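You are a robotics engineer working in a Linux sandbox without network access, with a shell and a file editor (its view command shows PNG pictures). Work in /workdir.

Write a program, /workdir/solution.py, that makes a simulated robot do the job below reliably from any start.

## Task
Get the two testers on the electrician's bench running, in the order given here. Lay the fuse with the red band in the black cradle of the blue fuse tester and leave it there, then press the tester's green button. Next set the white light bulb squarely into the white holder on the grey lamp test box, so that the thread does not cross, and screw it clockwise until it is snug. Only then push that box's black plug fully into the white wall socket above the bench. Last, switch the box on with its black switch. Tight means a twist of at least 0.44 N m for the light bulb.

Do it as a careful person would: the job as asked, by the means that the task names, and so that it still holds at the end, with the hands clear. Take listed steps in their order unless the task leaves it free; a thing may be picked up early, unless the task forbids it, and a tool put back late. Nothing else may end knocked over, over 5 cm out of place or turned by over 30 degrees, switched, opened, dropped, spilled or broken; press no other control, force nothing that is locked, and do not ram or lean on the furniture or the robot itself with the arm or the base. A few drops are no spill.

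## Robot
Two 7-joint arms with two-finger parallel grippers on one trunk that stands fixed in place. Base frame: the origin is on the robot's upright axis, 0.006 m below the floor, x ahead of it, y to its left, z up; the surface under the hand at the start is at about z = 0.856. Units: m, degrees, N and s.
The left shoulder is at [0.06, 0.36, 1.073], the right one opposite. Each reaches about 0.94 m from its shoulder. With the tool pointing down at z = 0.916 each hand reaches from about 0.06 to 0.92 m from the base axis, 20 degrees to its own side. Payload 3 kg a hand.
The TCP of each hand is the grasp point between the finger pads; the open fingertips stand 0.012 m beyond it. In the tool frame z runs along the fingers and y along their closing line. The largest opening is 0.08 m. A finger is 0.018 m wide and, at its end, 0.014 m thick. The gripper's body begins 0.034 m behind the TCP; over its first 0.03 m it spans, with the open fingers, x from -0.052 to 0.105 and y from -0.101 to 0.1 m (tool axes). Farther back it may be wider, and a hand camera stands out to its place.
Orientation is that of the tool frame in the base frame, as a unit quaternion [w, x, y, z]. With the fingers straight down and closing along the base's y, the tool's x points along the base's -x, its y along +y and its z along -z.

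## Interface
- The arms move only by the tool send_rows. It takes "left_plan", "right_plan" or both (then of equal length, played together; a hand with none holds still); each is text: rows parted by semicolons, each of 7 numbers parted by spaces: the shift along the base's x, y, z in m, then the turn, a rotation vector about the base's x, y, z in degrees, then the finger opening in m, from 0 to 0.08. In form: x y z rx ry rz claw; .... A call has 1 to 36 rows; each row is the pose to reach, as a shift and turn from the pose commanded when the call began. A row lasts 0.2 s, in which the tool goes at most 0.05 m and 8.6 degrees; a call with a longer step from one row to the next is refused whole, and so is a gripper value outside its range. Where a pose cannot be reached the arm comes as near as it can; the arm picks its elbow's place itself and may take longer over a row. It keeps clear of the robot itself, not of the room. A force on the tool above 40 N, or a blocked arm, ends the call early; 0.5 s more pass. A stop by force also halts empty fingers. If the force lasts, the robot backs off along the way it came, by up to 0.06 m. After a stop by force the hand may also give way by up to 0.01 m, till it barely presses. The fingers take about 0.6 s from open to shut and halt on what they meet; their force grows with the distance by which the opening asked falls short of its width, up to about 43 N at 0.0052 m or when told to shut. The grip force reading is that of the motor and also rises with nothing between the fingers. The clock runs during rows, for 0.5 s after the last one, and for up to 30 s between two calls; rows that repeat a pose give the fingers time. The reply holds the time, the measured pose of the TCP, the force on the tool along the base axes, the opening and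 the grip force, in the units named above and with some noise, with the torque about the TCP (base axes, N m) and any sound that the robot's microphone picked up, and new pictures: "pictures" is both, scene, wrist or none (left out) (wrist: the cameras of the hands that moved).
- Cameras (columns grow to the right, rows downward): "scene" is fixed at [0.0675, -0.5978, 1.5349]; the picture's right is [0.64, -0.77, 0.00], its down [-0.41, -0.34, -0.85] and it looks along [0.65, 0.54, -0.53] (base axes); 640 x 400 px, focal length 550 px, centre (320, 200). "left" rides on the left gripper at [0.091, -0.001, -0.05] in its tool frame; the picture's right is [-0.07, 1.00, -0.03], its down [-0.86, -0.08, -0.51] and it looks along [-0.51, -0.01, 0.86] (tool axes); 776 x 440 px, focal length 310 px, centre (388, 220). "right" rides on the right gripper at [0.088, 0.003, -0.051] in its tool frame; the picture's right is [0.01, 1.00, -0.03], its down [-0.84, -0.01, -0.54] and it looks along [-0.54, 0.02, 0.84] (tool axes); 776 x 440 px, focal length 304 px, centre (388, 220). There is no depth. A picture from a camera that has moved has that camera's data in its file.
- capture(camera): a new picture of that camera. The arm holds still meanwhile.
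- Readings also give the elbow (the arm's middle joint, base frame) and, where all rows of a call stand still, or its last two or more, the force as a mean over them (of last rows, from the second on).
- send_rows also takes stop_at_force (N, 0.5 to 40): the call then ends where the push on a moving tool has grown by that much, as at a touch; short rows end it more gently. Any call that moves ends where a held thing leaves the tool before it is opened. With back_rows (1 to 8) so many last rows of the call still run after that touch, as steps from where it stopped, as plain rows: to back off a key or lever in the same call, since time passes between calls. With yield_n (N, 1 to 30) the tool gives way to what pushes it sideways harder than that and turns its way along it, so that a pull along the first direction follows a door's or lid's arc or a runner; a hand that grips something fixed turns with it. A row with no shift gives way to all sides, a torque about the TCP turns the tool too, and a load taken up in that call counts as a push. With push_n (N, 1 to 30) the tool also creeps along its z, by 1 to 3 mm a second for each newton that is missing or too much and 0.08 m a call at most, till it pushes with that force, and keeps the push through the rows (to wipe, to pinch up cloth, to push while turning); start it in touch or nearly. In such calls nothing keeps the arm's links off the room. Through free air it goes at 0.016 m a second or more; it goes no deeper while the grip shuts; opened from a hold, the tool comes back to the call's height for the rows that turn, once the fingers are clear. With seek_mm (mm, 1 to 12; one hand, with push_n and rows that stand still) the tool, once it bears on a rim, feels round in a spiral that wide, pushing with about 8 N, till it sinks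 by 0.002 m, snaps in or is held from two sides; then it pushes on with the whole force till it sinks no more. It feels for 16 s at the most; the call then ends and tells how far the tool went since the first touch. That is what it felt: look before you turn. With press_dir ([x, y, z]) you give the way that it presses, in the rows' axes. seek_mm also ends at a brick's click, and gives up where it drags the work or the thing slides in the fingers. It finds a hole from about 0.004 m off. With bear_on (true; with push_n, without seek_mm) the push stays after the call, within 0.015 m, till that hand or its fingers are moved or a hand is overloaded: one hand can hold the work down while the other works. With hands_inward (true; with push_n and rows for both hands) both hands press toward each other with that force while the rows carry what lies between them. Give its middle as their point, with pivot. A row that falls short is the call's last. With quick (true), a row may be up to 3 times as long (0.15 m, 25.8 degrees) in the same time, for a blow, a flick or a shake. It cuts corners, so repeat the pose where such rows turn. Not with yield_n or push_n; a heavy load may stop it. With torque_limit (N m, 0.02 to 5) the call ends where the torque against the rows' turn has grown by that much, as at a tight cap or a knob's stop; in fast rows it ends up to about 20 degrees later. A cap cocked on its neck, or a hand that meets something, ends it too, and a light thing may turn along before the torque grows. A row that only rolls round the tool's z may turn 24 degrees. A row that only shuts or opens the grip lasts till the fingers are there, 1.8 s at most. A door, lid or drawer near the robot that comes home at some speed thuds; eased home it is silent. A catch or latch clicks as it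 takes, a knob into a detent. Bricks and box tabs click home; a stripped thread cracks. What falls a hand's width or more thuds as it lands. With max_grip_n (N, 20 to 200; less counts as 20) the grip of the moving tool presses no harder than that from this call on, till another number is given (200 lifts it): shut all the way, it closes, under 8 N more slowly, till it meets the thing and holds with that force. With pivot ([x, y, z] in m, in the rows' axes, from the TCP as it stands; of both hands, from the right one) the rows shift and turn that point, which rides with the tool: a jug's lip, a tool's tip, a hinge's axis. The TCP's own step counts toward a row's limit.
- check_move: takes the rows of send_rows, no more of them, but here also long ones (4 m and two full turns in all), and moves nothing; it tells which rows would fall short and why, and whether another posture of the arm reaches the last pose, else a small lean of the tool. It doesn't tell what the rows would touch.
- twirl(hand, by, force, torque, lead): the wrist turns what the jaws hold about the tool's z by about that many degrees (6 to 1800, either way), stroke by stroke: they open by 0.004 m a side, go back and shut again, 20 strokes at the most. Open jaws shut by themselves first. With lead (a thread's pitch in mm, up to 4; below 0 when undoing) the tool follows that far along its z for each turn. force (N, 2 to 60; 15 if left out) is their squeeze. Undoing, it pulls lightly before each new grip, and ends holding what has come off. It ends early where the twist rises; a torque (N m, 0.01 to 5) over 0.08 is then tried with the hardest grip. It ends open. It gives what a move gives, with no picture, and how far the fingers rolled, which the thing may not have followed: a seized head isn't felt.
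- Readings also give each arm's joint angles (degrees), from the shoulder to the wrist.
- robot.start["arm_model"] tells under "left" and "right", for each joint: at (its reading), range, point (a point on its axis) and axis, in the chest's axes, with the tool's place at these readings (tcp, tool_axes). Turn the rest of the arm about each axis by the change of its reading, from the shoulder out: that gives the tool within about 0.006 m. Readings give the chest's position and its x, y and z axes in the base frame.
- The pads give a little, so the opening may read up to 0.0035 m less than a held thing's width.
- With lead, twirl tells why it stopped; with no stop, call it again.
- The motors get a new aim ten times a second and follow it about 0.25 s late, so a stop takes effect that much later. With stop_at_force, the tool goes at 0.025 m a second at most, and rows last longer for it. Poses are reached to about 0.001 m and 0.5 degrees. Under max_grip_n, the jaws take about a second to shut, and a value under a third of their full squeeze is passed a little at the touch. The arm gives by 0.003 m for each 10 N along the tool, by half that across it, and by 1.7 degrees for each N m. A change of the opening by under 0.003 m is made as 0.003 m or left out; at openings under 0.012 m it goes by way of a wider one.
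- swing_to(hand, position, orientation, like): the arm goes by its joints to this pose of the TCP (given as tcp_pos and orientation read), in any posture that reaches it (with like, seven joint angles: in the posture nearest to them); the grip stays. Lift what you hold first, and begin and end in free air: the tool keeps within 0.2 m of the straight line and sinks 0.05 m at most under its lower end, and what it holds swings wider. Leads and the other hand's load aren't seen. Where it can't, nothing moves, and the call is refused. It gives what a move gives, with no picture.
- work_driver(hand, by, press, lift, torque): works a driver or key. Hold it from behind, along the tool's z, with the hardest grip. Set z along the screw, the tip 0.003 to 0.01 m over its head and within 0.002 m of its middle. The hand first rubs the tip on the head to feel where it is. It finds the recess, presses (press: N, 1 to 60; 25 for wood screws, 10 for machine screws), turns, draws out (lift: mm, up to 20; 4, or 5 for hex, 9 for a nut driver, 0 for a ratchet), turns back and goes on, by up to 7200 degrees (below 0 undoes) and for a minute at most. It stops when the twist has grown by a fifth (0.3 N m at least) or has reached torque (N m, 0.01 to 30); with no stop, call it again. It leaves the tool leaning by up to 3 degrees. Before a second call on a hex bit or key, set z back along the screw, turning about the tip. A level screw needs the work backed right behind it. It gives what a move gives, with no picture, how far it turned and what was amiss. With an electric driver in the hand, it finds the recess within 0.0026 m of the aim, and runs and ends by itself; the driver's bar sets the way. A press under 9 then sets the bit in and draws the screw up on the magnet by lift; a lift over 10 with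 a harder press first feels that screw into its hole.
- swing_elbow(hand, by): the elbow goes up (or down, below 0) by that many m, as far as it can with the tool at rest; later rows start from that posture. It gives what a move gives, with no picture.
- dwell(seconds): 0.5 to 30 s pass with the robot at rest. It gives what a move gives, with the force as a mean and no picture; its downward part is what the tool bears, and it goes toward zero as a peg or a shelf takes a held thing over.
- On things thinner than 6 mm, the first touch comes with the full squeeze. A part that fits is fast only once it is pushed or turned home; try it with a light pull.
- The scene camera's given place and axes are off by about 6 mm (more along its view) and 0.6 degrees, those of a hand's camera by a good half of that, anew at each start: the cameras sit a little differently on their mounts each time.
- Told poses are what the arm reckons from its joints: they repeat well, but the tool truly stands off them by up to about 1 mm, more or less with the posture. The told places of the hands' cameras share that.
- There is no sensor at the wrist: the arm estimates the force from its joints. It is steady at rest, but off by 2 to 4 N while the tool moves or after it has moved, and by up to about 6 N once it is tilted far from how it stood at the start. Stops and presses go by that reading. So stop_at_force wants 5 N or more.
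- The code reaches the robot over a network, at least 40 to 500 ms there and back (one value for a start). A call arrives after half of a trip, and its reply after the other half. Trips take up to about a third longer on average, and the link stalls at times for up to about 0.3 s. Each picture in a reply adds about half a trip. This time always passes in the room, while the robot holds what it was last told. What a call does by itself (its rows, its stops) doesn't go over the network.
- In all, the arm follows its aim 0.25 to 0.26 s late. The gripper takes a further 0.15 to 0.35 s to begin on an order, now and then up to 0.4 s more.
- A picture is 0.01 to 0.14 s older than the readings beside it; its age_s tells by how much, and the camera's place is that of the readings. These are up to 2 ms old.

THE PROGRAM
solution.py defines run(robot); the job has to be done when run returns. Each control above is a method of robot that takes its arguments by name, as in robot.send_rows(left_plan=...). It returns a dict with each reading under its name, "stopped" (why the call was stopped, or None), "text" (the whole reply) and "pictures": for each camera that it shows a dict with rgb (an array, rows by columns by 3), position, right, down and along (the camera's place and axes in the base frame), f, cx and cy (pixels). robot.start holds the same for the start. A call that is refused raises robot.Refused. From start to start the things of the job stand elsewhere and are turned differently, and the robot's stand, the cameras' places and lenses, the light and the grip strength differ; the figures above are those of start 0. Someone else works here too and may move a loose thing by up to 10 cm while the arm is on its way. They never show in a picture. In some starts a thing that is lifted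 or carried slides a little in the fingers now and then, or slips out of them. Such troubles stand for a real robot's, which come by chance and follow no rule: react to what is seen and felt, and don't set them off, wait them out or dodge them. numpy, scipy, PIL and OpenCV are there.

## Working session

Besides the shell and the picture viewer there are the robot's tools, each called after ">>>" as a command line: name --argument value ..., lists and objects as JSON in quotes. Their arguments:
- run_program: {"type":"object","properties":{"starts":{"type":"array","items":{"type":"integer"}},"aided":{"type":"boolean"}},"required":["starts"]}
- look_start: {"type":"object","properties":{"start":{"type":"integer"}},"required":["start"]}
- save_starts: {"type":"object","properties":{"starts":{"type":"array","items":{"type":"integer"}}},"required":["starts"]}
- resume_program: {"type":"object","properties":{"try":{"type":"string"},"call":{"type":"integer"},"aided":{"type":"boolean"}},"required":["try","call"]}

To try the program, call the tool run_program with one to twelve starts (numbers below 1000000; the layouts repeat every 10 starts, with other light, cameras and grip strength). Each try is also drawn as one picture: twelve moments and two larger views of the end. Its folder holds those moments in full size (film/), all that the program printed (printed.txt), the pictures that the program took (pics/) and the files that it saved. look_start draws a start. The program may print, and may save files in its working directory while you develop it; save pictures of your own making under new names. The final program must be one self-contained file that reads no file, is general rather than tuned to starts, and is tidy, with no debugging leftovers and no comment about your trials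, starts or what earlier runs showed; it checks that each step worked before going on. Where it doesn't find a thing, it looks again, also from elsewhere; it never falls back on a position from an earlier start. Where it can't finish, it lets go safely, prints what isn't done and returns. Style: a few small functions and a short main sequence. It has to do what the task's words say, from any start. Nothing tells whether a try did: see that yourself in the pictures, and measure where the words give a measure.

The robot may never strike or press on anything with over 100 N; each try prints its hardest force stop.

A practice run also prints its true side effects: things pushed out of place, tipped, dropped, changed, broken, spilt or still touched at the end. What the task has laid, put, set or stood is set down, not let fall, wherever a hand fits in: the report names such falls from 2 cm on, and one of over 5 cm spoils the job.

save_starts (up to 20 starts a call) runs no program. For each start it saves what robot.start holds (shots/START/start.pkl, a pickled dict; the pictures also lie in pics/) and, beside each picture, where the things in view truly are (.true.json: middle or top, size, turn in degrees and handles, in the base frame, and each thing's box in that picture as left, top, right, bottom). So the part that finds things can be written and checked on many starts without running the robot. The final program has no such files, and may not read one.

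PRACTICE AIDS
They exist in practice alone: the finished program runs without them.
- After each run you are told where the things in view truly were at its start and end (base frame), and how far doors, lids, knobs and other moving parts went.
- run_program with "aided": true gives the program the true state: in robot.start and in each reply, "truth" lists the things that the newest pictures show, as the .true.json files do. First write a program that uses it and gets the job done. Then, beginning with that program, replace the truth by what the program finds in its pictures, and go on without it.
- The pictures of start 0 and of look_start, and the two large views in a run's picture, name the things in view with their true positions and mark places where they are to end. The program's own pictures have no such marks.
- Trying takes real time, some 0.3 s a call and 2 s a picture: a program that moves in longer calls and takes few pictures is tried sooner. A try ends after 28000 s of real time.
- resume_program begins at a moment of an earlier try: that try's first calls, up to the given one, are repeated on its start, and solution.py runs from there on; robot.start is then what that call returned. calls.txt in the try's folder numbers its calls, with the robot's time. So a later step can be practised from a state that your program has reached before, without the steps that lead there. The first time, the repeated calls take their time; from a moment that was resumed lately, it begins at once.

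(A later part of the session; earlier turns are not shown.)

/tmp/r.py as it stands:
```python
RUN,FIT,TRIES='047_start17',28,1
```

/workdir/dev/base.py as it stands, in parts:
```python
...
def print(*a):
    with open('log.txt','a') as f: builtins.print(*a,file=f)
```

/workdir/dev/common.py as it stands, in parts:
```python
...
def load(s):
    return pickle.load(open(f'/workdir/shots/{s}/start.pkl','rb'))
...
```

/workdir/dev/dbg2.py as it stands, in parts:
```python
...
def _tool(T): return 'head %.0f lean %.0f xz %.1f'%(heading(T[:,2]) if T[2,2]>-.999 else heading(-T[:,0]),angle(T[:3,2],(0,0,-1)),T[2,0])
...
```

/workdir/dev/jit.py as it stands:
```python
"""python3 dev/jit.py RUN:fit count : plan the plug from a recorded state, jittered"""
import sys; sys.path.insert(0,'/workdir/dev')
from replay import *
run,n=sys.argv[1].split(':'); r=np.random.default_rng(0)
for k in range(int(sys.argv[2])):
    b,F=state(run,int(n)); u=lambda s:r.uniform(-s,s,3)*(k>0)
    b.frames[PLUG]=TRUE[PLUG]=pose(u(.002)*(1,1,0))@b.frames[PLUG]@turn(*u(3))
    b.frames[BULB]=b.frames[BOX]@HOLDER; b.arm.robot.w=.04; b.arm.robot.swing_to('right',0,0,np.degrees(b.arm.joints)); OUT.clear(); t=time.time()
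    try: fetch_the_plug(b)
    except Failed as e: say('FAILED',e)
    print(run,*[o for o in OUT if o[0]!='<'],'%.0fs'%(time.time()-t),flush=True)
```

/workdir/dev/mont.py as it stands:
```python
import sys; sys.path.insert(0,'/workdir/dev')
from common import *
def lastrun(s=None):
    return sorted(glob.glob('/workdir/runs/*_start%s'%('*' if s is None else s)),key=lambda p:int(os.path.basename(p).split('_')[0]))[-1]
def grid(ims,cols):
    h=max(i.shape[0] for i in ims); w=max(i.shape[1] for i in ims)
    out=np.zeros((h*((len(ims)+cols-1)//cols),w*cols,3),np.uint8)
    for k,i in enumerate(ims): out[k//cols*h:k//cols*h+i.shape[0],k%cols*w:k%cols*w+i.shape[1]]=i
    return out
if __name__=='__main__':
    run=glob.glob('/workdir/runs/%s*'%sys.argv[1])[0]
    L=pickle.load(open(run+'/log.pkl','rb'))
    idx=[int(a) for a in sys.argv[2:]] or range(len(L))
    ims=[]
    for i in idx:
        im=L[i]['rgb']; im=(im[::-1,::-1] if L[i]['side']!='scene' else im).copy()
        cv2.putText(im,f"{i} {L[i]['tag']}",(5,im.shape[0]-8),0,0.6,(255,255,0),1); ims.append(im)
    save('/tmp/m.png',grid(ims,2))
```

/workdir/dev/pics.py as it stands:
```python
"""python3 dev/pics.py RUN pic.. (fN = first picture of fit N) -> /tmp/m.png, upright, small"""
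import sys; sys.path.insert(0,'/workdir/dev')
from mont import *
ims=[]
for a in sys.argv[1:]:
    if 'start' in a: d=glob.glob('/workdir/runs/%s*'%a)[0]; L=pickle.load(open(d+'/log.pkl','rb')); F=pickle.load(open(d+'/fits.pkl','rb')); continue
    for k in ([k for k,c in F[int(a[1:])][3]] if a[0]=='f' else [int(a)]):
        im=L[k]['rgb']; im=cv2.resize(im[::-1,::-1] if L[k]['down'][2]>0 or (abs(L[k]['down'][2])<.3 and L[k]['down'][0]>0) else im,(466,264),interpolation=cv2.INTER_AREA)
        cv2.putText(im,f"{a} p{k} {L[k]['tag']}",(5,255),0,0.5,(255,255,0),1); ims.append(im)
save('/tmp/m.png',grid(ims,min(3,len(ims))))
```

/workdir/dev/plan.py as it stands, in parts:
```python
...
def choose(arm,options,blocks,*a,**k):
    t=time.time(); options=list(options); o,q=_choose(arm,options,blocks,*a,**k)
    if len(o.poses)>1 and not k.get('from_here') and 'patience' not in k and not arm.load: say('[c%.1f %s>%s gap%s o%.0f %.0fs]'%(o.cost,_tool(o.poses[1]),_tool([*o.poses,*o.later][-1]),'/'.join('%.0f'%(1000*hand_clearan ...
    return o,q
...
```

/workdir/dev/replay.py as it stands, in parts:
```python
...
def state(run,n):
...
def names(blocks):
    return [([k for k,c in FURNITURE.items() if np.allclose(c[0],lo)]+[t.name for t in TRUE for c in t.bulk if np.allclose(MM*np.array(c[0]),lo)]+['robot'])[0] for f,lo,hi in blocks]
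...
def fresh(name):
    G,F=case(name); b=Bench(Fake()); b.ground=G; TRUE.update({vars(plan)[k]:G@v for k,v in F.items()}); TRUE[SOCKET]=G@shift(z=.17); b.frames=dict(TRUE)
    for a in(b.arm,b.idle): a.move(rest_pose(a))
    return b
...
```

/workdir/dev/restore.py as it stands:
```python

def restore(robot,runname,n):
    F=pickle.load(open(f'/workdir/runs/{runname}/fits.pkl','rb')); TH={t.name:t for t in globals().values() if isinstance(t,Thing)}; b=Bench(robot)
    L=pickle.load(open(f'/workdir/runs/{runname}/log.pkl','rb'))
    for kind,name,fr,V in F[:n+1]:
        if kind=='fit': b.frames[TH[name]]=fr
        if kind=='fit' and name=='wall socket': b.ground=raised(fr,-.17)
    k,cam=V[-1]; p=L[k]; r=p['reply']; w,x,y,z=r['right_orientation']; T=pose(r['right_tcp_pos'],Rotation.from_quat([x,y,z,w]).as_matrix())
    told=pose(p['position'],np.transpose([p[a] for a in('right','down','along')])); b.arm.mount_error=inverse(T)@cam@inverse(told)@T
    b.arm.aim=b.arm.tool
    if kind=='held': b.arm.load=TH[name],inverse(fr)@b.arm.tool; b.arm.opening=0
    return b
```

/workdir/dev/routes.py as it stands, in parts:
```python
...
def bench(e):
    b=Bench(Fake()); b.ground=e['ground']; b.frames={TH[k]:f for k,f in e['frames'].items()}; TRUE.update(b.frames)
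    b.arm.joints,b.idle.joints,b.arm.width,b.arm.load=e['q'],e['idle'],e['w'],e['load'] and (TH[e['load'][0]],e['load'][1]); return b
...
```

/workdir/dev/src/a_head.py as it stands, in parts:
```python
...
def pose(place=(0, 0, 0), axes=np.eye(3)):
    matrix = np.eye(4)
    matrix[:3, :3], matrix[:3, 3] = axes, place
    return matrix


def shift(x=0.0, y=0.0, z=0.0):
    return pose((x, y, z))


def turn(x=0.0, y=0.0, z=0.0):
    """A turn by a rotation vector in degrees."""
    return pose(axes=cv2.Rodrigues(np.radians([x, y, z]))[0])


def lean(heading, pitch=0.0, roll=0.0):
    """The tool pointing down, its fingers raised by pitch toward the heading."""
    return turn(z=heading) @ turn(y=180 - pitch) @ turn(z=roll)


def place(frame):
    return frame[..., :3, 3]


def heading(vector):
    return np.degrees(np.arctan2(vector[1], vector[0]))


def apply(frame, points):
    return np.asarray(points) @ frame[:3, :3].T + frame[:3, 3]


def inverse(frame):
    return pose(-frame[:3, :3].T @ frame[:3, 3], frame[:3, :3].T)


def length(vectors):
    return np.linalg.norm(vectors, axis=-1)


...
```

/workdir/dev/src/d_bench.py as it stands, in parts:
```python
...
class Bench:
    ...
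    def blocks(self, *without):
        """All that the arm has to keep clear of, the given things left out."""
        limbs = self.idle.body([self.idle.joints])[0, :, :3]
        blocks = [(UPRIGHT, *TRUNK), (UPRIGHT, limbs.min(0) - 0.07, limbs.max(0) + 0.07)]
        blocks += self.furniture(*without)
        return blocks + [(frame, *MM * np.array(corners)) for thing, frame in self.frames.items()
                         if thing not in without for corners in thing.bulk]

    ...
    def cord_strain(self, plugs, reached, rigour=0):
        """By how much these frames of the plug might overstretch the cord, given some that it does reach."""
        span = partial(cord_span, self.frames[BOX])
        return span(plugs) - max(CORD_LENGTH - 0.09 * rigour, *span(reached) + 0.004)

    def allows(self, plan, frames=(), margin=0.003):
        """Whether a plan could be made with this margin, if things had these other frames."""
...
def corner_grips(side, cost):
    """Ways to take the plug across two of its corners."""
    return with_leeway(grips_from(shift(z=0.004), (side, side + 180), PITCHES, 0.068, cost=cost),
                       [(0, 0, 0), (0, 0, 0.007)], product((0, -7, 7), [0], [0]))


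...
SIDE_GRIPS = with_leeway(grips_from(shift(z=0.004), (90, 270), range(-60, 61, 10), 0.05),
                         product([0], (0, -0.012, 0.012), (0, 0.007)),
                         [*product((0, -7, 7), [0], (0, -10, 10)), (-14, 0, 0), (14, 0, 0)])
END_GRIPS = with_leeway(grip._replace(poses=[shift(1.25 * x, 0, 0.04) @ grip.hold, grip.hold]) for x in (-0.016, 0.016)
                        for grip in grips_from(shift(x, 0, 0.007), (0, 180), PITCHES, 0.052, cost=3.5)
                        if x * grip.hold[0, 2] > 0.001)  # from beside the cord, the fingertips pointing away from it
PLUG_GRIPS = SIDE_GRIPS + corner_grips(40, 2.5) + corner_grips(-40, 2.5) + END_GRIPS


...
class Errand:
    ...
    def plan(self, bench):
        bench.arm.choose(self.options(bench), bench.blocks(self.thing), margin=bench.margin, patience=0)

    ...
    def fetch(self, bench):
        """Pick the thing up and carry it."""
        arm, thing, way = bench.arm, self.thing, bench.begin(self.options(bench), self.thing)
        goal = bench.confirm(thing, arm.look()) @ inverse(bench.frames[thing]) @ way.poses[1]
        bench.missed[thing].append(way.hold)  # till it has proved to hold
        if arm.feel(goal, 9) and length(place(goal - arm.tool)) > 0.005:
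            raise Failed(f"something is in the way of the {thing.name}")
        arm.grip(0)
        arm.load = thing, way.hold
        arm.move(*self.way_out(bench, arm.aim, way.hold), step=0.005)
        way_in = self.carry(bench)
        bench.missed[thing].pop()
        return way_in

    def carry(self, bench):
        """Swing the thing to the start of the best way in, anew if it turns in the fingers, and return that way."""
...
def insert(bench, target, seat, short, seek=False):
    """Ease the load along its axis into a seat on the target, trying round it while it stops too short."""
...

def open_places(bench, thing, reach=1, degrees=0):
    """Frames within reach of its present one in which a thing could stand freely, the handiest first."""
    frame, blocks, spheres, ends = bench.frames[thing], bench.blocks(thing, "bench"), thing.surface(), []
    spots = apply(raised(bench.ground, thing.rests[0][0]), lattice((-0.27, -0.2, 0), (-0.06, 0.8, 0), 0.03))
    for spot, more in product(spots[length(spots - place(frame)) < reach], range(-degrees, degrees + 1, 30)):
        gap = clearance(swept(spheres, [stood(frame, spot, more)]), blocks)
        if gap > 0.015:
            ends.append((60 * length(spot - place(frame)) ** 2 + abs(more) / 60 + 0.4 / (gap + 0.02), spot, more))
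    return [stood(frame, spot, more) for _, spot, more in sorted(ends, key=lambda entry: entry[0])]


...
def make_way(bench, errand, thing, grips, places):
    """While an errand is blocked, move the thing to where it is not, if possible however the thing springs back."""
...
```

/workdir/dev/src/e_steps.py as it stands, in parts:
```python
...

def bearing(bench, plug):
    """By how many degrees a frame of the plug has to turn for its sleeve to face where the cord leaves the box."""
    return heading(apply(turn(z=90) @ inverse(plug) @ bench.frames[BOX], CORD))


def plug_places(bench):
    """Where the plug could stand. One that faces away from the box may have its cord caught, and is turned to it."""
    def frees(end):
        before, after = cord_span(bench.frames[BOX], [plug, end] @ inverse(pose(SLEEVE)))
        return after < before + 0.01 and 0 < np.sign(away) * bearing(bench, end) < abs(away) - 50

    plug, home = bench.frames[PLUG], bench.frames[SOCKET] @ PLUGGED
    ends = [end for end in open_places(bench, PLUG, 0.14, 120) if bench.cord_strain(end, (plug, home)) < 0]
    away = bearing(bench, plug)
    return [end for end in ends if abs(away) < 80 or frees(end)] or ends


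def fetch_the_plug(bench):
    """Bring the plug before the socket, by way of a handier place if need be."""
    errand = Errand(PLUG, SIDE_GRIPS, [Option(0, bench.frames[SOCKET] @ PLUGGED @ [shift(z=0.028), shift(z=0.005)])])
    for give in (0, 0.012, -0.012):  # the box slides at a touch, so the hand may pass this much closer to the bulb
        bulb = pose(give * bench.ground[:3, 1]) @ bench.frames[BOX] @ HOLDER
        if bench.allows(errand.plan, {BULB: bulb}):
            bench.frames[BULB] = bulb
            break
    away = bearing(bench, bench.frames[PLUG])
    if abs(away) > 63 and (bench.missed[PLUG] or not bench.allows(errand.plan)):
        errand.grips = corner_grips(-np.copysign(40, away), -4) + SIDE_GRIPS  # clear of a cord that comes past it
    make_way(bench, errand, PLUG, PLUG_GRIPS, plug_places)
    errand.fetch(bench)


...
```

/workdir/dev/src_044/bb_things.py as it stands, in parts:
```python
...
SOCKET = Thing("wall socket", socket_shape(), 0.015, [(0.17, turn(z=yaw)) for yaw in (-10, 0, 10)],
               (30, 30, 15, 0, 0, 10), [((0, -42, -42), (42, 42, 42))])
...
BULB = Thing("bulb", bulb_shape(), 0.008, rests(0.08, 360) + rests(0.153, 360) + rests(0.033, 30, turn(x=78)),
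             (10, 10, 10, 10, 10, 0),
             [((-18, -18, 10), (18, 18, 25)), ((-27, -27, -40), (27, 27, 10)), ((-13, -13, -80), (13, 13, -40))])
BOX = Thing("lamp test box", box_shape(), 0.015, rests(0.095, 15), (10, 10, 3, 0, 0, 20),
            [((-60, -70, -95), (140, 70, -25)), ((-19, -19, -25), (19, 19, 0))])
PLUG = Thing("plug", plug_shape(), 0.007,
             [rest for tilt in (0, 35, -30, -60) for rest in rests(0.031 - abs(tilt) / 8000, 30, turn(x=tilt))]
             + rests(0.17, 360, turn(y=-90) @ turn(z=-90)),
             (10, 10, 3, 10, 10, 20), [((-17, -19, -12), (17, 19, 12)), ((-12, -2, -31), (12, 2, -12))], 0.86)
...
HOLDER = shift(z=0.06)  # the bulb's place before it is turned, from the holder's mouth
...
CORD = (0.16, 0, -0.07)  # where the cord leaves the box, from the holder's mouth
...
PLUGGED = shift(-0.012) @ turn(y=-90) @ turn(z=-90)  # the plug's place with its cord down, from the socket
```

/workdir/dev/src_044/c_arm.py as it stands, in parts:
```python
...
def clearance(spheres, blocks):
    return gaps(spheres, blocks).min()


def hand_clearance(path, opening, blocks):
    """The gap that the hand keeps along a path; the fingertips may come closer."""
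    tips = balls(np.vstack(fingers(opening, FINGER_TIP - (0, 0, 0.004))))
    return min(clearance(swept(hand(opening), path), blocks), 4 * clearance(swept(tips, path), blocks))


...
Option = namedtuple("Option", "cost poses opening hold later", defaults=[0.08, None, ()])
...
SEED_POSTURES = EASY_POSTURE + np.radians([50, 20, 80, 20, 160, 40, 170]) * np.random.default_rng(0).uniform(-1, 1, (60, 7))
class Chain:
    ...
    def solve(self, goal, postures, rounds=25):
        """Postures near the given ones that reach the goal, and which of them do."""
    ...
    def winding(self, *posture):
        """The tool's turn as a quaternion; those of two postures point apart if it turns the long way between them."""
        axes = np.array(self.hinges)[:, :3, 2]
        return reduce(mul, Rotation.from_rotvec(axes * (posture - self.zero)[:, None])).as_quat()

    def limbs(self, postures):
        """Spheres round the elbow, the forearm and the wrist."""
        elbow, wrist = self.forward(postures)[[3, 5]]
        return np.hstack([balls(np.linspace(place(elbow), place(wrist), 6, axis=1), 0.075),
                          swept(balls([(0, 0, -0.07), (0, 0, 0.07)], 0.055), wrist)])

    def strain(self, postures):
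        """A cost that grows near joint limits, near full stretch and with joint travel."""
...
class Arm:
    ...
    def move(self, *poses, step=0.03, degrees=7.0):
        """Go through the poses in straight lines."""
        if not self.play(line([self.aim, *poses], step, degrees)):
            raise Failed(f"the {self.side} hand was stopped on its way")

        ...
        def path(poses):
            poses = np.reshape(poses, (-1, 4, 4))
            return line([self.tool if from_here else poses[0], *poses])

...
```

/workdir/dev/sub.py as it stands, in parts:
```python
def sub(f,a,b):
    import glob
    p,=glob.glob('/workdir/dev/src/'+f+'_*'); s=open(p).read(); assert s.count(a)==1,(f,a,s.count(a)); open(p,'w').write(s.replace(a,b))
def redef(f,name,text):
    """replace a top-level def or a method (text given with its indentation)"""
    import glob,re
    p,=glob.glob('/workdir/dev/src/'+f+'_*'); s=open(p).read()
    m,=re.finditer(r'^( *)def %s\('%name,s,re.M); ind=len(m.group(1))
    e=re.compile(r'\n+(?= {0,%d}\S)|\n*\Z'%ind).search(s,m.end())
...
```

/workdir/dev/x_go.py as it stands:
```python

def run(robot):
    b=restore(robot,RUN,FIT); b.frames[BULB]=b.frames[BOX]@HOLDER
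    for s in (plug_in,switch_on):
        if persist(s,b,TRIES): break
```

>>> resume_program --try "047_start17" --call 166 --aided true

```text
start 17: the program ran to its end; ended at 308 s after 9 calls; force stops 0; side effects: none; picture: runs/051_start17/film.png
truly, at the start (base frame, m): red fuse middle [0.395, 0.271, 0.864], turned 54.0 degrees; fuse cradle top [0.497, 0.288, 0.897], turned -86.0 degrees; fuse test button middle [0.585, 0.249, 0.901], slid to -0.0 (shut 0.0, open 0.004); lamp test box middle [0.842, -0.09, 0.903], turned -117.0 degrees; lamp test box plug middle [0.917, -0.258, 0.878], turned -13.0 degrees; lamp test box socket middle [0.963, -0.324, 1.026], turned -85.0 degrees; lamp test switch middle [0.746, -0.098, 0.885], turned to -0.0 degrees (shut 0.0, open 50.0); earths drawer middle [0.857, -0.132, 1.378], slid to 0.0254 (shut 0.0, open 0.128); markers drawer middle [0.857, -0.132, 1.248], slid to 0.0253 (shut 0.0, open 0.128); saddles drawer middle [0.882, -0.13, 1.313], slid to -0.0 (shut 0.0, open 0.128); cable connector middle [0.803, 0.244, 1.369], turned -102.0 degrees; crimps drawer middle [0.875, -0.03, 1.313], slid to 0.0 (shut 0.0, open 0.128); caps drawer middle [0.833, 0.168, 1.313], slid to 0.0255 (shut 0.0, open 0.128); studs drawer middle [0.875, -0.03, 1.378], slid to 0.0 (shut 0.0, open 0.128); lock rings drawer middle [0.875, -0.03, 1.248], slid to 0.0 (shut 0.0, open 0.128); ties packet middle [0.824, 0.066, 1.441], turned -89.0 degrees
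truly, at the end (base frame, m): red fuse middle [0.496, 0.29, 0.906], turned 95.0 degrees; fuse cradle top [0.497, 0.288, 0.897], turned -86.0 degrees; fuse test button middle [0.585, 0.249, 0.901], slid to -0.0 (shut 0.0, open 0.004); lamp test box middle [0.842, -0.091, 0.903], turned -116.0 degrees; lamp test box plug middle [0.913, -0.26, 0.879], turned -19.0 degrees; lamp test box socket middle [0.963, -0.324, 1.026], turned -85.0 degrees; lamp test switch middle [0.746, -0.1, 0.885], turned to -0.0 degrees (shut 0.0, open 50.0); lamp test box cord middle [0.885, -0.291, 0.881]; light bulb middle [0.859, -0.055, 0.981], turned 80.0 degrees; markers drawer middle [0.857, -0.132, 1.248], slid to 0.0253 (shut 0.0, open 0.128); double socket plate middle [0.561, -0.254, 0.869], turned -84.0 degrees; double socket plate middle [0.56, -0.253, 0.86], turned -87.0 degrees; saddles drawer middle [0.882, -0.13, 1.313], slid to -0.0 (shut 0.0, open 0.128); lock rings drawer middle [0.875, -0.03, 1.248], slid to 0.0 (shut 0.0, open 0.128); single back box middle [0.532, -0.094, 0.873], turned -80.0 degrees; double socket plate middle [0.461, -0.262, 0.869], turned -84.0 degrees
truly, parts that move: fuse test button slides from 0 (shut) to 4 (open) mm: -0 at the start, -0 to -0 on the way, -0 at the end; lamp test switch turns from 0 (shut) to 50 (open) degrees: -0 at the start, -0 to -0 on the way, -0 at the end; earths drawer slides from 0 (shut) to 128 (open) mm: 25.4 at the start, 25.4 to 25.4 on the way, 25.4 at the end; markers drawer slides from 0 (shut) to 128 (open) mm: 25.3 at the start, 25.3 to 25.3 on the way, 25.3 at the end; saddles drawer slides from 0 (shut) to 128 (open) mm: -0 at the start, -0 to -0 on the way, -0 at the end; crimps drawer slides from 0 (shut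) to 128 (open) mm: 0 at the start, 0 to 0 on the way, 0 at the end; caps drawer slides from 0 (shut) to 128 (open) mm: 25.5 at the start, 25.5 to 25.5 on the way, 25.5 at the end; studs drawer slides from 0 (shut) to 128 (open) mm: 0 at the start, 0 to 0 on the way, 0 at the end
```

```bash
cd /workdir; A='## plug_in' W=150 dev/lg 051 '^[!]|FAILED|chose|slide|route|fit plug|held'
```

```text
=== 051_start17
#0 [9] fit plug sup 0.61 ev 116 err [-0.2 -0.1 -0.1] yaw -19 tilt 13.4 (true -19 16)
#! FAILED the right hand finds no clear way
```

```bash
cd /workdir; cat > /tmp/t3.py <<'EOF'
import sys; sys.path.insert(0,'/workdir/dev')
from replay import *
b,F=state('047_start17',28); b.frames[BULB]=b.frames[BOX]@HOLDER; a=b.arm
bl=b.blocks(PLUG); N=names(bl); P=b.frames[PLUG]; ex=apply(inverse(b.ground)@b.frames[BOX],CORD)
W=a.chain.winding(*np.radians([17,60,-16,61,1,28,32]))
for pitch in (20,30):
  hold=shift(.016,0,.007)@lean(0,pitch); R=[]
  for (r,z),az,yaw,ty,tx in product(((.135,.05),(.115,.1)),(-60,-80,-100,-120),range(-60,-200,-30),(0,-25,-50),(0,25,50)):
    spot=ex*(1,1,0)+(r*np.cos(np.radians(az)),r*np.sin(np.radians(az)),z)
    E=b.ground@pose(spot)@turn(tx,ty,0)@turn(z=yaw); T=E@hold
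    if not -45<bearing(b,E)<10: continue
    h=hand_clearance([T],.052,bl)
    if h<.015: continue
    S,ok=a.chain.solve(T,SEED_POSTURES); S=[s for s in S[ok] if a.chain.winding(*s)@W>0 and clearance(a.chain.limbs([s]),bl)>.02]
    if S:
        s=min(S,key=lambda s:a.chain.strain(s[None])); R.append((a.chain.strain(s[None]),'%s yaw %d tx %d ty %d bear %.0f gap %.0f %s %s'%(spot.round(2),yaw,tx,ty,bearing(b,E),1000*h,plan._tool(T),np.degrees(s).round().astype(int))))
  print(pitch,len(R)); [print(' %.2f'%c,t) for c,t in sorted(R)[:24:3]]
EOF
python3 /tmp/t3.py
```

```text
20 56
 0.03 [-0.1   0.04  0.1 ] yaw -90 tx 25 ty -25 bear -35 gap 27 13/25/+0.1 [-2 40  6 86  1 30 92]
 0.10 [-0.1   0.04  0.1 ] yaw -120 tx 25 ty -50 bear -4 gap 63 13/40/+0.5 [  3  38   3  97  29   6 100]
 0.13 [-0.14  0.02  0.1 ] yaw -120 tx 25 ty -50 bear -12 gap 71 13/40/+0.5 [ -1  33   7 105  36   3  91]
 0.14 [-0.13  0.    0.05] yaw -120 tx 25 ty -25 bear -39 gap 56 30/17/+0.2 [ 11  41 -12  89  26  39 102]
 0.15 [-0.13  0.    0.05] yaw -120 tx 25 ty -50 bear -34 gap 21 13/40/+0.5 [-11  40  16 104  26  -3  94]
 0.16 [-0.18  0.02  0.1 ] yaw -120 tx 25 ty -50 bear -19 gap 67 13/40/+0.5 [-12  28  19 116  23  -3 100]
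 0.19 [-0.18  0.    0.05] yaw -150 tx 25 ty -50 bear -16 gap 45 28/36/+0.6 [  0  31   5 109  62  13  93]
 0.20 [-0.18  0.02  0.1 ] yaw -120 tx 25 ty -25 bear -42 gap 103 30/17/+0.2 [ 20  30 -20 101  28  39 101]
30 46
 0.06 [-0.1   0.04  0.1 ] yaw -90 tx 25 ty -25 bear -35 gap 26 -11/24/-0.1 [ 10  40  -7  85  -4  32 102]
 0.10 [-0.1   0.04  0.1 ] yaw -90 tx 50 ty -25 bear -11 gap 25 41/31/+0.4 [ 0 41  2 83 33 35 71]
 0.11 [-0.09  0.02  0.05] yaw -90 tx 50 ty -25 bear -37 gap 17 41/31/+0.4 [ 0 48  1 79 36 34 67]
 0.16 [-0.14  0.02  0.1 ] yaw -90 tx 25 ty -50 bear -42 gap 50 -7/48/+0.0 [ 23  36 -20 109  12 -10  99]
 0.19 [-0.1   0.04  0.1 ] yaw -60 tx 50 ty -25 bear -41 gap 44 30/44/+0.1 [-2 40  8 89 53 17 25]
 0.21 [-0.23  0.02  0.05] yaw -150 tx 50 ty -50 bear -14 gap 30 59/42/+0.6 [ -1  28  -1 112  69  40  85]
 0.26 [-0.1   0.04  0.1 ] yaw -90 tx 50 ty -50 bear -16 gap 44 21/52/+0.4 [-23  46  37  97  31  -6  61]
 0.27 [-0.14  0.02  0.1 ] yaw -120 tx 25 ty -50 bear -12 gap 75 0/34/+0.3 [ 28  36 -26 103  39  13 101]
```

```bash
cd /workdir; cat > /tmp/e.py <<'EOF'
import sys; sys.path.insert(0,'dev')
from sub import *
redef('e','bearing','')
sub('d','''def open_places(bench''','''def bearing(bench, plug):
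    """By how many degrees a frame of the plug has to turn for its sleeve to face where the cord leaves the box."""
    return heading(apply(turn(z=90) @ inverse(plug) @ bench.frames[BOX], CORD))


def shed_the_cord(bench):
    """Turn the lifted plug to face the box, no farther from it than now, so that a cord across it slides off."""
    arm, away, outlet = bench.arm, bearing(bench, bench.frames[PLUG]), apply(bench.frames[BOX], CORD)
    out, rest, options = place(bench.frames[PLUG]) - outlet, np.copysign(abs(away) - 80, -away), []
    for side, rise, roll in product(range(-60, 61, 20), (25, 40), range(-60, 61, 30)):
        plug = pose(outlet) @ turn(z=heading(out) + side - 90) @ turn(x=rise) @ shift(y=length(out)) @ turn(y=roll)
        options.append(Option(abs(side) / 60 + abs(roll) / 60, [plug @ turn(z=rest) @ arm.load[1]], arm.width))
    with suppress(Blocked):
        arm.move(*arm.choose(options, bench.blocks(PLUG), from_here=True)[0].poses, step=0.01, degrees=5)


def open_places(bench''')
sub('d','''        way_in = self.carry(bench)
''','''        if thing is PLUG and abs(bearing(bench, bench.frames[PLUG])) > 80:
            shed_the_cord(bench)
        way_in = self.carry(bench)
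''')
redef('e','plug_places','''def plug_places(bench):
    """Where the plug could stand; one that faces away from the box is turned toward it."""
    plug, home = bench.frames[PLUG], bench.frames[SOCKET] @ PLUGGED
    ends = [end for end in open_places(bench, PLUG, 0.14, 90) if bench.cord_strain(end, (plug, home)) < 0]
    away = bearing(bench, plug)
    return [end for end in ends if abs(away) < 80 or 0 < bearing(bench, end) / away < 0.75] or ends
''')
sub('e','''    away = bearing(bench, bench.frames[PLUG])
    if abs(away) > 63 and (bench.missed[PLUG] or not bench.allows(errand.plan)):
        errand.grips = corner_grips(-np.copysign(40, away), -4) + SIDE_GRIPS  # clear of a cord that comes past it
    make_way(bench, errand, PLUG, PLUG_GRIPS, plug_places)''','''    away = bearing(bench, bench.frames[PLUG])
    clear = np.copysign(40, -away)  # these corners are clear of a cord that comes past the plug
    if abs(away) > 63 and (bench.missed[PLUG] or not bench.allows(errand.plan)):
        errand.grips = SIDE_GRIPS + corner_grips(clear, -4)
    grips = SIDE_GRIPS + END_GRIPS + corner_grips(clear, 2.5) + corner_grips(-clear, 7)
    make_way(bench, errand, PLUG, grips, plug_places)''')
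sub('d','''PLUG_GRIPS = SIDE_GRIPS + corner_grips(40, 2.5) + corner_grips(-40, 2.5) + END_GRIPS
''','')
EOF
python3 /tmp/e.py; grep -n "PLUG_GRIPS" dev/*.py; cat >> dev/x_go.py <<'EOF'
EOF
dev/mk dev/restore.py /tmp/r.py dev/x_go.py; cat > /tmp/t4.py <<'EOF'
import sys; sys.path.insert(0,'/workdir/dev')
from replay import *
for k in range(10):
    b=fresh(str(k)); print(k,'%.0f'%bearing(b,b.frames[PLUG]),'%.2f'%length(place(b.frames[PLUG])-apply(b.frames[BOX],CORD)),end=' | ')
EOF
python3 /tmp/t4.py; echo; sed -n 1,200p dev/plan.py; python3 dev/jit.py 047_start17:28 3 & python3 dev/jit.py 047_start27:27 3; wait
```

```text
dev/e_steps_shove.py:144:        errand = Errand(PLUG, PLUG_GRIPS, ways_to_socket, 1)
dev/e_steps_shove.py:145:        make_way(bench, errand, PLUG, PLUG_GRIPS, plug_places, [shift(z=-0.006) @ turn(x=-45), turn(z=8), turn(z=-8)])
dev/ways.py:30:    for G in (SIDE_GRIPS,PLUG_GRIPS):
0 8 0.26 | 1 -77 0.15 | 2 -4 0.33 | 3 45 0.13 | 4 -149 0.23 | 5 96 0.22 | 6 -123 0.16 | 7 -102 0.14 | 8 -108 0.11 | 9 69 0.21 | 
"""offline planner test: python3 dev/plan.py STEP[,STEP] START|rN ...   (kinematic fake robot, true frames)"""
import sys,time; sys.path.insert(0,'/workdir/dev')
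import os; os.environ['OMP_NUM_THREADS']=os.environ['OPENBLAS_NUM_THREADS']='1'
from common import *
for _f in ('a','b','bb','c','d','e'): exec(open(glob.glob('/workdir/dev/src/%s_*'%_f)[0]).read())
def layouts():
    if os.path.exists('/workdir/dev/layouts.pkl'): return pickle.load(open('/workdir/dev/layouts.pkl','rb'))
    out={}
    for d in glob.glob('/workdir/runs/015*'):
        T=pickle.load(open(d+'/log.pkl','rb'))[-1]['truth']; t=T['lamp test box socket']
        G=pose(t['centre'])@turn(z=t['yaw']+90)@shift(-.011,0,-.17); z=G[2,3]; F={}
        t=T['red fuse']; F['FUSE']=pose(t['centre'])@turn(z=t['yaw'])
        for c in('blue','yellow'): t=T[c+' fuse']; F[c.upper()+'_FUSE']=pose(t['centre'])@turn(z=t['yaw'])
        t=T['fuse cradle']; F['TESTER']=pose(t['top'])@turn(z=t['yaw']+90)@shift(.085,-.046,.008)
        t=T['light bulb']; F['BULB']=shift(*t['centre'][:2],z+.08)
        t=T['lamp test box']; F['BOX']=pose(t['centre'])@turn(z=t['yaw'])@shift(-.04,0,.0475)
        t=T['lamp test box plug']; F['PLUG']=pose(t['centre'])@turn(z=t['yaw'])@shift(z=.0095)
        out[int(d.split('start')[1])%10]={k:inverse(G)@v for k,v in F.items()}
    pickle.dump(out,open('/workdir/dev/layouts.pkl','wb')); return out
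LAY=layouts()
LAY[3]['PLUG']=shift(-.035,.063,.029)@turn(z=118)@turn(x=-12)@turn(y=-4); LAY[4]['PLUG']=LAY[4]['PLUG']@turn(x=21); LAY[7]['PLUG']=LAY[7]['PLUG']@turn(y=-10)
def case(name):
    if name[0]!='r':
        t=truth(name)['lamp test box socket']; F=dict(LAY[int(name)%10])
        return pose(t['centre'])@turn(z=t['yaw']+90)@shift(-.011,0,-.17),F
    r=np.random.default_rng(int(name[1:])); u=r.uniform; yaw=u(-7,7)
    G=shift(u(.79,.92)+yaw*.008,u(-.47,-.36)+yaw*.016,u(.84,.865))@turn(z=yaw); F=dict(LAY[r.integers(10)])
    while True:
        B=shift(u(-.21,-.07),u(.03,.33),.095)@turn(z=u(-180,180) if os.environ.get('ANY') else u(-185,15))@shift(-.04); c=apply(B,lattice((-.06,-.07,0),(.14,.07,0)))
        if c[:,0].max()>.035 or c[:,0].min()<-.315 or c[:,1].max()>.44: continue
        bl=[(B,*MM*np.array(BOX.bulk[0]))]; ex=apply(B,(.14,0,-.064))
        P=shift(u(-.24,-.02) if u()<.5 else u(-.045,-.02),u(-.2,.3),.031)@turn(z=u(-180,180))@turn(x=r.choice([0,0,u(-20,20)]))
        if clearance(balls([place(P)]),bl)<.045 or not .08<length(place(P)-ex)<.32: continue
        U=shift(u(-.3,-.05),u(-.1,.45),.08)
        if clearance(balls([place(U)-(0,0,.03)]),bl)<.06 or length(place(U-P)[:2])<.09: continue
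        F.update(BOX=B,PLUG=P,BULB=U); return G,F
class Fake:
    class Refused(Exception): pass
    def __init__(s):
        s.start=load(0); s.r={k:v for k,v in s.start.items() if k!='pictures'}; s.n=0
        s.ch={d:Chain(s.start['arm_model'][d],pose(s.start['chest position'])) for d in('left','right')}; s.cmd={d:s.ch[d].forward([np.radians(s.r[d+'_joint angles'])])[7,0] for d in s.ch}
        for d in s.ch: s.put(d,np.radians(s.r[d+'_joint angles']))
        s.start=dict(s.r)
    def put(s,d,q,stopped=None):
        T=s.ch[d].forward([q])[7,0]; x,y,z,w=Rotation.from_matrix(T[:3,:3]).as_quat(); s.n+=1
        s.r.update({d+'_joint angles':np.degrees(q),d+'_tcp_pos':place(T),d+'_orientation':[w,x,y,z],'stopped':stopped,'heard':'click snap'}); return s.r
    def swing_to(s,hand,position,orientation,like): s.cmd[hand]=s.ch[hand].forward([np.radians(like)])[7,0]; return s.put(hand,np.radians(like))
    def send_rows(s,**k):
        d='left' if 'left_plan' in k else 'right'; q=np.radians(s.r[d+'_joint angles']); C=s.cmd[d]
        for row in k[d+'_plan'].split(';'):
            v=np.array(row.split(),float); s.cmd[d]=pose(place(C)+v[:3],(turn(*v[3:6])@C)[:3,:3]); (n,),ok=s.ch[d].solve(s.cmd[d],q[None])
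            if not ok.all(): say('SHORT')
            else: q=n
        s.r[d+'_gripper_width']=v[6] or s.w
        return s.put(d,q)
class Done(Exception): pass
OUT=[]
def say(*a): OUT.append(' '.join(map(str,a)))
class V:
    def __init__(s,arm): s.camera=arm.tool@pose(CAMERA)
    def glows(s,m): return any("o30" in o for o in OUT)
Arm.look=lambda a:V(a)
def _tool(T): return '%.0f/%.0f/%+.1f'%(heading(T[:,2]) if T[2,2]>-.999 else heading(-T[:,0]),angle(T[:3,2],(0,0,-1)),T[2,0])
_choose=Arm.choose
def choose(arm,options,blocks,*a,**k):
    t=time.time(); options=list(options); o,q=_choose(arm,options,blocks,*a,**k)
    if len(o.poses)>1 and not k.get('from_here') and 'patience' not in k and not arm.load: say('[c%.1f %s>%s gap%s o%.0f %.0fs]'%(o.cost,_tool(o.poses[1]),_tool([*o.poses,*o.later][-1]),'/'.join('%.0f'%(1000*hand_clearance(line([P[0],*P]),o.opening,blocks)) for P in(o.poses,o.later) if len(P)),1000*o.opening,time.time()-t)); LAST.append((arm,o,q,blocks))
    return o,q
Arm.choose=choose; LAST=[]
_route=Arm.route
def route(arm,goal,lack):
    n=[0,1]; t=time.time()
    def l(s,rigour): n[:]=n[0]+1,rigour; return lack(s,rigour)
    try: S=_route(arm,goal,l)
    except Blocked: say('NOROUTE',np.degrees([arm.joints,goal]).round().astype(int).tolist()); raise
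    if n[1]<1 or arm.load: say('<%s%d r%.2f s%d d%.0f %.0fs>'%('L' if arm.load else '',*n,len(S),np.abs(goal-arm.joints).sum(),time.time()-t))
    return S
Arm.route=route
TRUE={}
def _fit(thing,views,guesses): return Match(100,.9,TRUE[thing])
Thing.fit=_fit; Thing.guesses=lambda t,*a:[TRUE[t]]
Bench.confirm=lambda b,t,v:b.frames[t]
def check_load(arm): return Match(99,1,arm.tool@inverse(arm.load[1])),None
def insert(bench,target,seat,*a,**k): bench.arm.move(seat@bench.arm.load[1]); raise Done
_let=let_go
def let_go(bench):
    arm=bench.arm; t=arm.load[0]; F=arm.tool@inverse(arm.load[1]); F[2,3]=bench.ground[2,3]+t.rests[0][0]; arm.move(F@arm.load[1])
    if t is BOX and length(place(F-TRUE[t]))>.06: R=inverse(TRUE[t])@TRUE[PLUG]; R[0,3]+=.04; TRUE[PLUG]=F@R@shift(z=-.007)@turn(x=-45)
    TRUE[t]=F; F=inverse(bench.ground)@F; say('put',t.name,place(F)[:2].round(2),'%.0f'%heading(F[:,0])); _let(bench)
_feel=Arm.feel
def feel(arm,goal,force,*a):
    if force==15:
        M=goal@inverse(arm.aim); c=TRUE[BOX]@shift(.04); say('slide %.0fdeg'%heading(M[:,0]),place(inverse(c)@M@c).round(3)[:2])
        for t in(BOX,BULB): TRUE[t]=M@TRUE[t]
    return _feel(arm,goal,force,*a)
Arm.feel=feel
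def everything(b):
    r=b.arm.robot; b.locate(SOCKET,35,3); b.park(); say('first',r.n)
    for f,w,t,F in((fit_the_bulb,.057,BULB,TRUE[BOX]@HOLDER),(plug_in,.04,PLUG,TRUE[SOCKET]@PLUGGED)):
        r.w=w
        try: f(b)
        except Done: b.arm.load=None; withdraw(b,t); TRUE[t]=b.frames[t]=F
    r.w=.013; switch_on(b)
def test(name,step):
    G,F=case(name); robot=Fake(); b=Bench(robot); b.ground=G; OUT.clear(); LAST.clear()
    TRUE.update({globals()[k]:G@v for k,v in F.items()}); TRUE[SOCKET]=G@shift(z=.17)
    if step in('plug','switch'): TRUE[BULB]=TRUE[BOX]@HOLDER
    if step=='switch': TRUE[PLUG]=TRUE[SOCKET]@PLUGGED
    r=np.random.default_rng(abs(int(name.lstrip('r'))))
    if step=='lying': h,t=BULB.rests[1+r.integers(12)]; TRUE[BULB]=raised(pose(place(TRUE[BULB])),h-.08)@t
    if step.startswith('moved'):
        r=np.random.default_rng([int(name.lstrip('r')),int(step[5:])]); step='fuse'; b.frames=dict(TRUE); bl=b.blocks(FUSE,'bench')
        while True:
            M=pose(apply(turn(z=r.uniform(0,360)),(r.uniform(.04,.1),0,0)))@TRUE[FUSE]@turn(z=r.uniform(-40,40))
            if clearance(balls(apply(M,lattice((-.025,-.009,0),(.025,.009,0),.01))),bl)>.008 and (inverse(G)@M)[0,3]>-.56: break
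        TRUE[FUSE]=M; M=inverse(G)@M; say('fuse',place(M)[:2].round(3),'%.0f'%heading(M[:,0]))
    b.frames=dict(TRUE); robot.w=dict(fuse=.0155,bulb=.057,lying=.057,plug=.04,switch=.013,button=0,room=.04,all=.04)[step]
    for a in(b.arm,b.idle): a.move(rest_pose(a))
    if step=='button': b.use('left')
    f=dict(fuse=lay_the_fuse,button=press_the_button,bulb=fit_the_bulb,lying=fit_the_bulb,plug=plug_in,switch=switch_on,all=everything)[step]
    def g(b):
        try: f(b)
        except Failed as e: import traceback; say('FAILED:',e,[f.name for f in traceback.extract_tb(e.__traceback__)][1:-2]); raise
    t=time.time()
    try: ok=not persist(g,b,int(os.environ.get('A',1)))
    except Done: ok=True
    d=lambda k:'%s(%.2f,%.2f,%.0f)'%(k.lower(),*place(F[k])[:2],heading(F[k][:,0]))
    print('ok ' if ok else 'BAD',name,step,*(map(d,('BOX','PLUG','BULB')) if not ok or os.environ.get('V') else ()),*OUT,'calls',robot.n,'%.0fs'%(time.time()-t),flush=True); return b
if __name__=='__main__':
    for step in sys.argv[1].split(','):
        for n in sys.argv[2:]: test(n,step)
047_start17 [c4.5 -13/35/-0.6>-109/20/-0.3 gap8/34 o52 0s] put plug [-0.14 -0.02] -112 [c-3.5 111/20/+0.3>19/77/-0.6 gap26/36 o68 1s] 12s
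047_start27 [c4.8 -12/36/-0.6>-110/20/-0.3 gap13/34 o52 0s] put plug [-0.14 -0.02] -113 [c-3.5 110/20/+0.3>18/77/-0.6 gap27/36 o68 1s] 12s
047_start27 [c-1.8 29/26/+0.4>-0/102/+0.6 gap4/41 o68 0s] 2s
047_start17 [c4.5 -10/33/-0.5>-112/20/-0.3 gap8/35 o52 0s] put plug [-0.14 -0.02] -115 [c-3.5 108/20/+0.3>19/77/-0.6 gap28/36 o68 1s] 12s
047_start27 [c4.8 -15/33/-0.5>-110/20/-0.3 gap6/34 o52 0s] put plug [-0.14 -0.02] -113 [c-3.5 110/20/+0.3>18/77/-0.6 gap26/36 o68 0s] 11s
047_start17 [c4.8 -16/42/-0.7>-109/30/-0.5 gap9/28 o52 0s] put plug [-0.14 -0.02] -112 [c-3.5 111/20/+0.3>19/77/-0.6 gap25/36 o68 0s] 12s
```

>>> resume_program --try "047_start17" --call 166 --aided true

```text
start 17: the program ran to its end; ended at 321 s after 11 calls; force stops 1, the hardest at 44 N; side effects: none; picture: runs/052_start17/film.png
truly, at the start (base frame, m): red fuse middle [0.395, 0.271, 0.864], turned 54.0 degrees; fuse cradle top [0.497, 0.288, 0.897], turned -86.0 degrees; fuse test button middle [0.585, 0.249, 0.901], slid to -0.0 (shut 0.0, open 0.004); lamp test box middle [0.842, -0.09, 0.903], turned -117.0 degrees; lamp test box plug middle [0.917, -0.258, 0.878], turned -13.0 degrees; lamp test box socket middle [0.963, -0.324, 1.026], turned -85.0 degrees; lamp test switch middle [0.746, -0.098, 0.885], turned to -0.0 degrees (shut 0.0, open 50.0); earths drawer middle [0.857, -0.132, 1.378], slid to 0.0254 (shut 0.0, open 0.128); markers drawer middle [0.857, -0.132, 1.248], slid to 0.0253 (shut 0.0, open 0.128); saddles drawer middle [0.882, -0.13, 1.313], slid to -0.0 (shut 0.0, open 0.128); cable connector middle [0.803, 0.244, 1.369], turned -102.0 degrees; crimps drawer middle [0.875, -0.03, 1.313], slid to 0.0 (shut 0.0, open 0.128); caps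 drawer middle [0.833, 0.168, 1.313], slid to 0.0255 (shut 0.0, open 0.128); studs drawer middle [0.875, -0.03, 1.378], slid to 0.0 (shut 0.0, open 0.128); lock rings drawer middle [0.875, -0.03, 1.248], slid to 0.0 (shut 0.0, open 0.128); ties packet middle [0.824, 0.066, 1.441], turned -89.0 degrees
truly, at the end (base frame, m): red fuse middle [0.496, 0.29, 0.906], turned 95.0 degrees; fuse cradle top [0.497, 0.288, 0.897], turned -86.0 degrees; fuse test button middle [0.585, 0.249, 0.901], slid to -0.0 (shut 0.0, open 0.004); lamp test box middle [0.842, -0.091, 0.903], turned -116.0 degrees; lamp test box plug middle [0.913, -0.26, 0.879], turned -19.0 degrees; lamp test box socket middle [0.963, -0.324, 1.026], turned -85.0 degrees; lamp test switch middle [0.746, -0.1, 0.885], turned to -0.0 degrees (shut 0.0, open 50.0); lamp test box cord middle [0.885, -0.291, 0.881]; light bulb middle [0.859, -0.055, 0.981], turned 80.0 degrees; markers drawer middle [0.857, -0.132, 1.248], slid to 0.0253 (shut 0.0, open 0.128); double socket plate middle [0.561, -0.254, 0.869], turned -84.0 degrees; double socket plate middle [0.56, -0.253, 0.86], turned -87.0 degrees; lock rings drawer middle [0.875, -0.03, 1.248], slid to 0.0 (shut 0.0, open 0.128); saddles drawer middle [0.882, -0.13, 1.313], slid to -0.0 (shut 0.0, open 0.128); voltage pen middle [0.48, 0.509, 0.865], turned -75.0 degrees; fuse tester middle [0.537, 0.29, 0.882], turned -86.0 degrees
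truly, parts that move: fuse test button slides from 0 (shut) to 4 (open) mm: -0 at the start, -0 to -0 on the way, -0 at the end; lamp test switch turns from 0 (shut) to 50 (open) degrees: -0 at the start, -0 to -0 on the way, -0 at the end; earths drawer slides from 0 (shut) to 128 (open) mm: 25.4 at the start, 25.4 to 25.4 on the way, 25.4 at the end; markers drawer slides from 0 (shut) to 128 (open) mm: 25.3 at the start, 25.3 to 25.3 on the way, 25.3 at the end; saddles drawer slides from 0 (shut) to 128 (open) mm: -0 at the start, -0 to -0 on the way, -0 at the end; crimps drawer slides from 0 (shut) to 128 (open) mm: 0 at the start, 0 to 0 on the way, 0 at the end; caps drawer slides from 0 (shut) to 128 (open) mm: 25.5 at the start, 25.5 to 25.5 on the way, 25.5 at the end; studs drawer slides from 0 (shut) to 128 (open) mm: 0 at the start, 0 to 0 on the way, 0 at the end
```

```bash
cd /workdir; A='## plug_in' W=150 dev/lg 052 '^[!]|FAILED|chose|slide|route|fit plug|held'; python3 dev/pics.py 052_start17 5 6 7 8 9 10
```

```text
=== 052_start17
#0 [9] fit plug sup 0.62 ev 119 err [0. 0. -0.2] yaw -19 tilt 13.6 (true -19 16)
# chose cost 4.5 -13/33/-0.5 -> -109/20/-0.3 gap 6 34 open 0.052
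!11 swing_to r t 321.3 [0.9318, -0.2717, 0.9433] F [-3.4, 2.3, 1.6] M [-0.4, -0.23, 0.03] w 0.0799 dq 1.1 stopped (right hand): the force on the tool 
#! FAILED the right arm was stopped on its wayTraceback (most recent call last):
  File "/workdir/dev/pics.py", line 8, in <module>
    im=L[k]['rgb']; im=cv2.resize(im[::-1,::-1] if L[k]['down'][2]>0 or (abs(L[k]['down'][2])<.3 and L[k]['down'][0]>0) else im,(466,264),interpolation=cv2.INTER_AREA)
       ~^^^
IndexError: list index out of range
```

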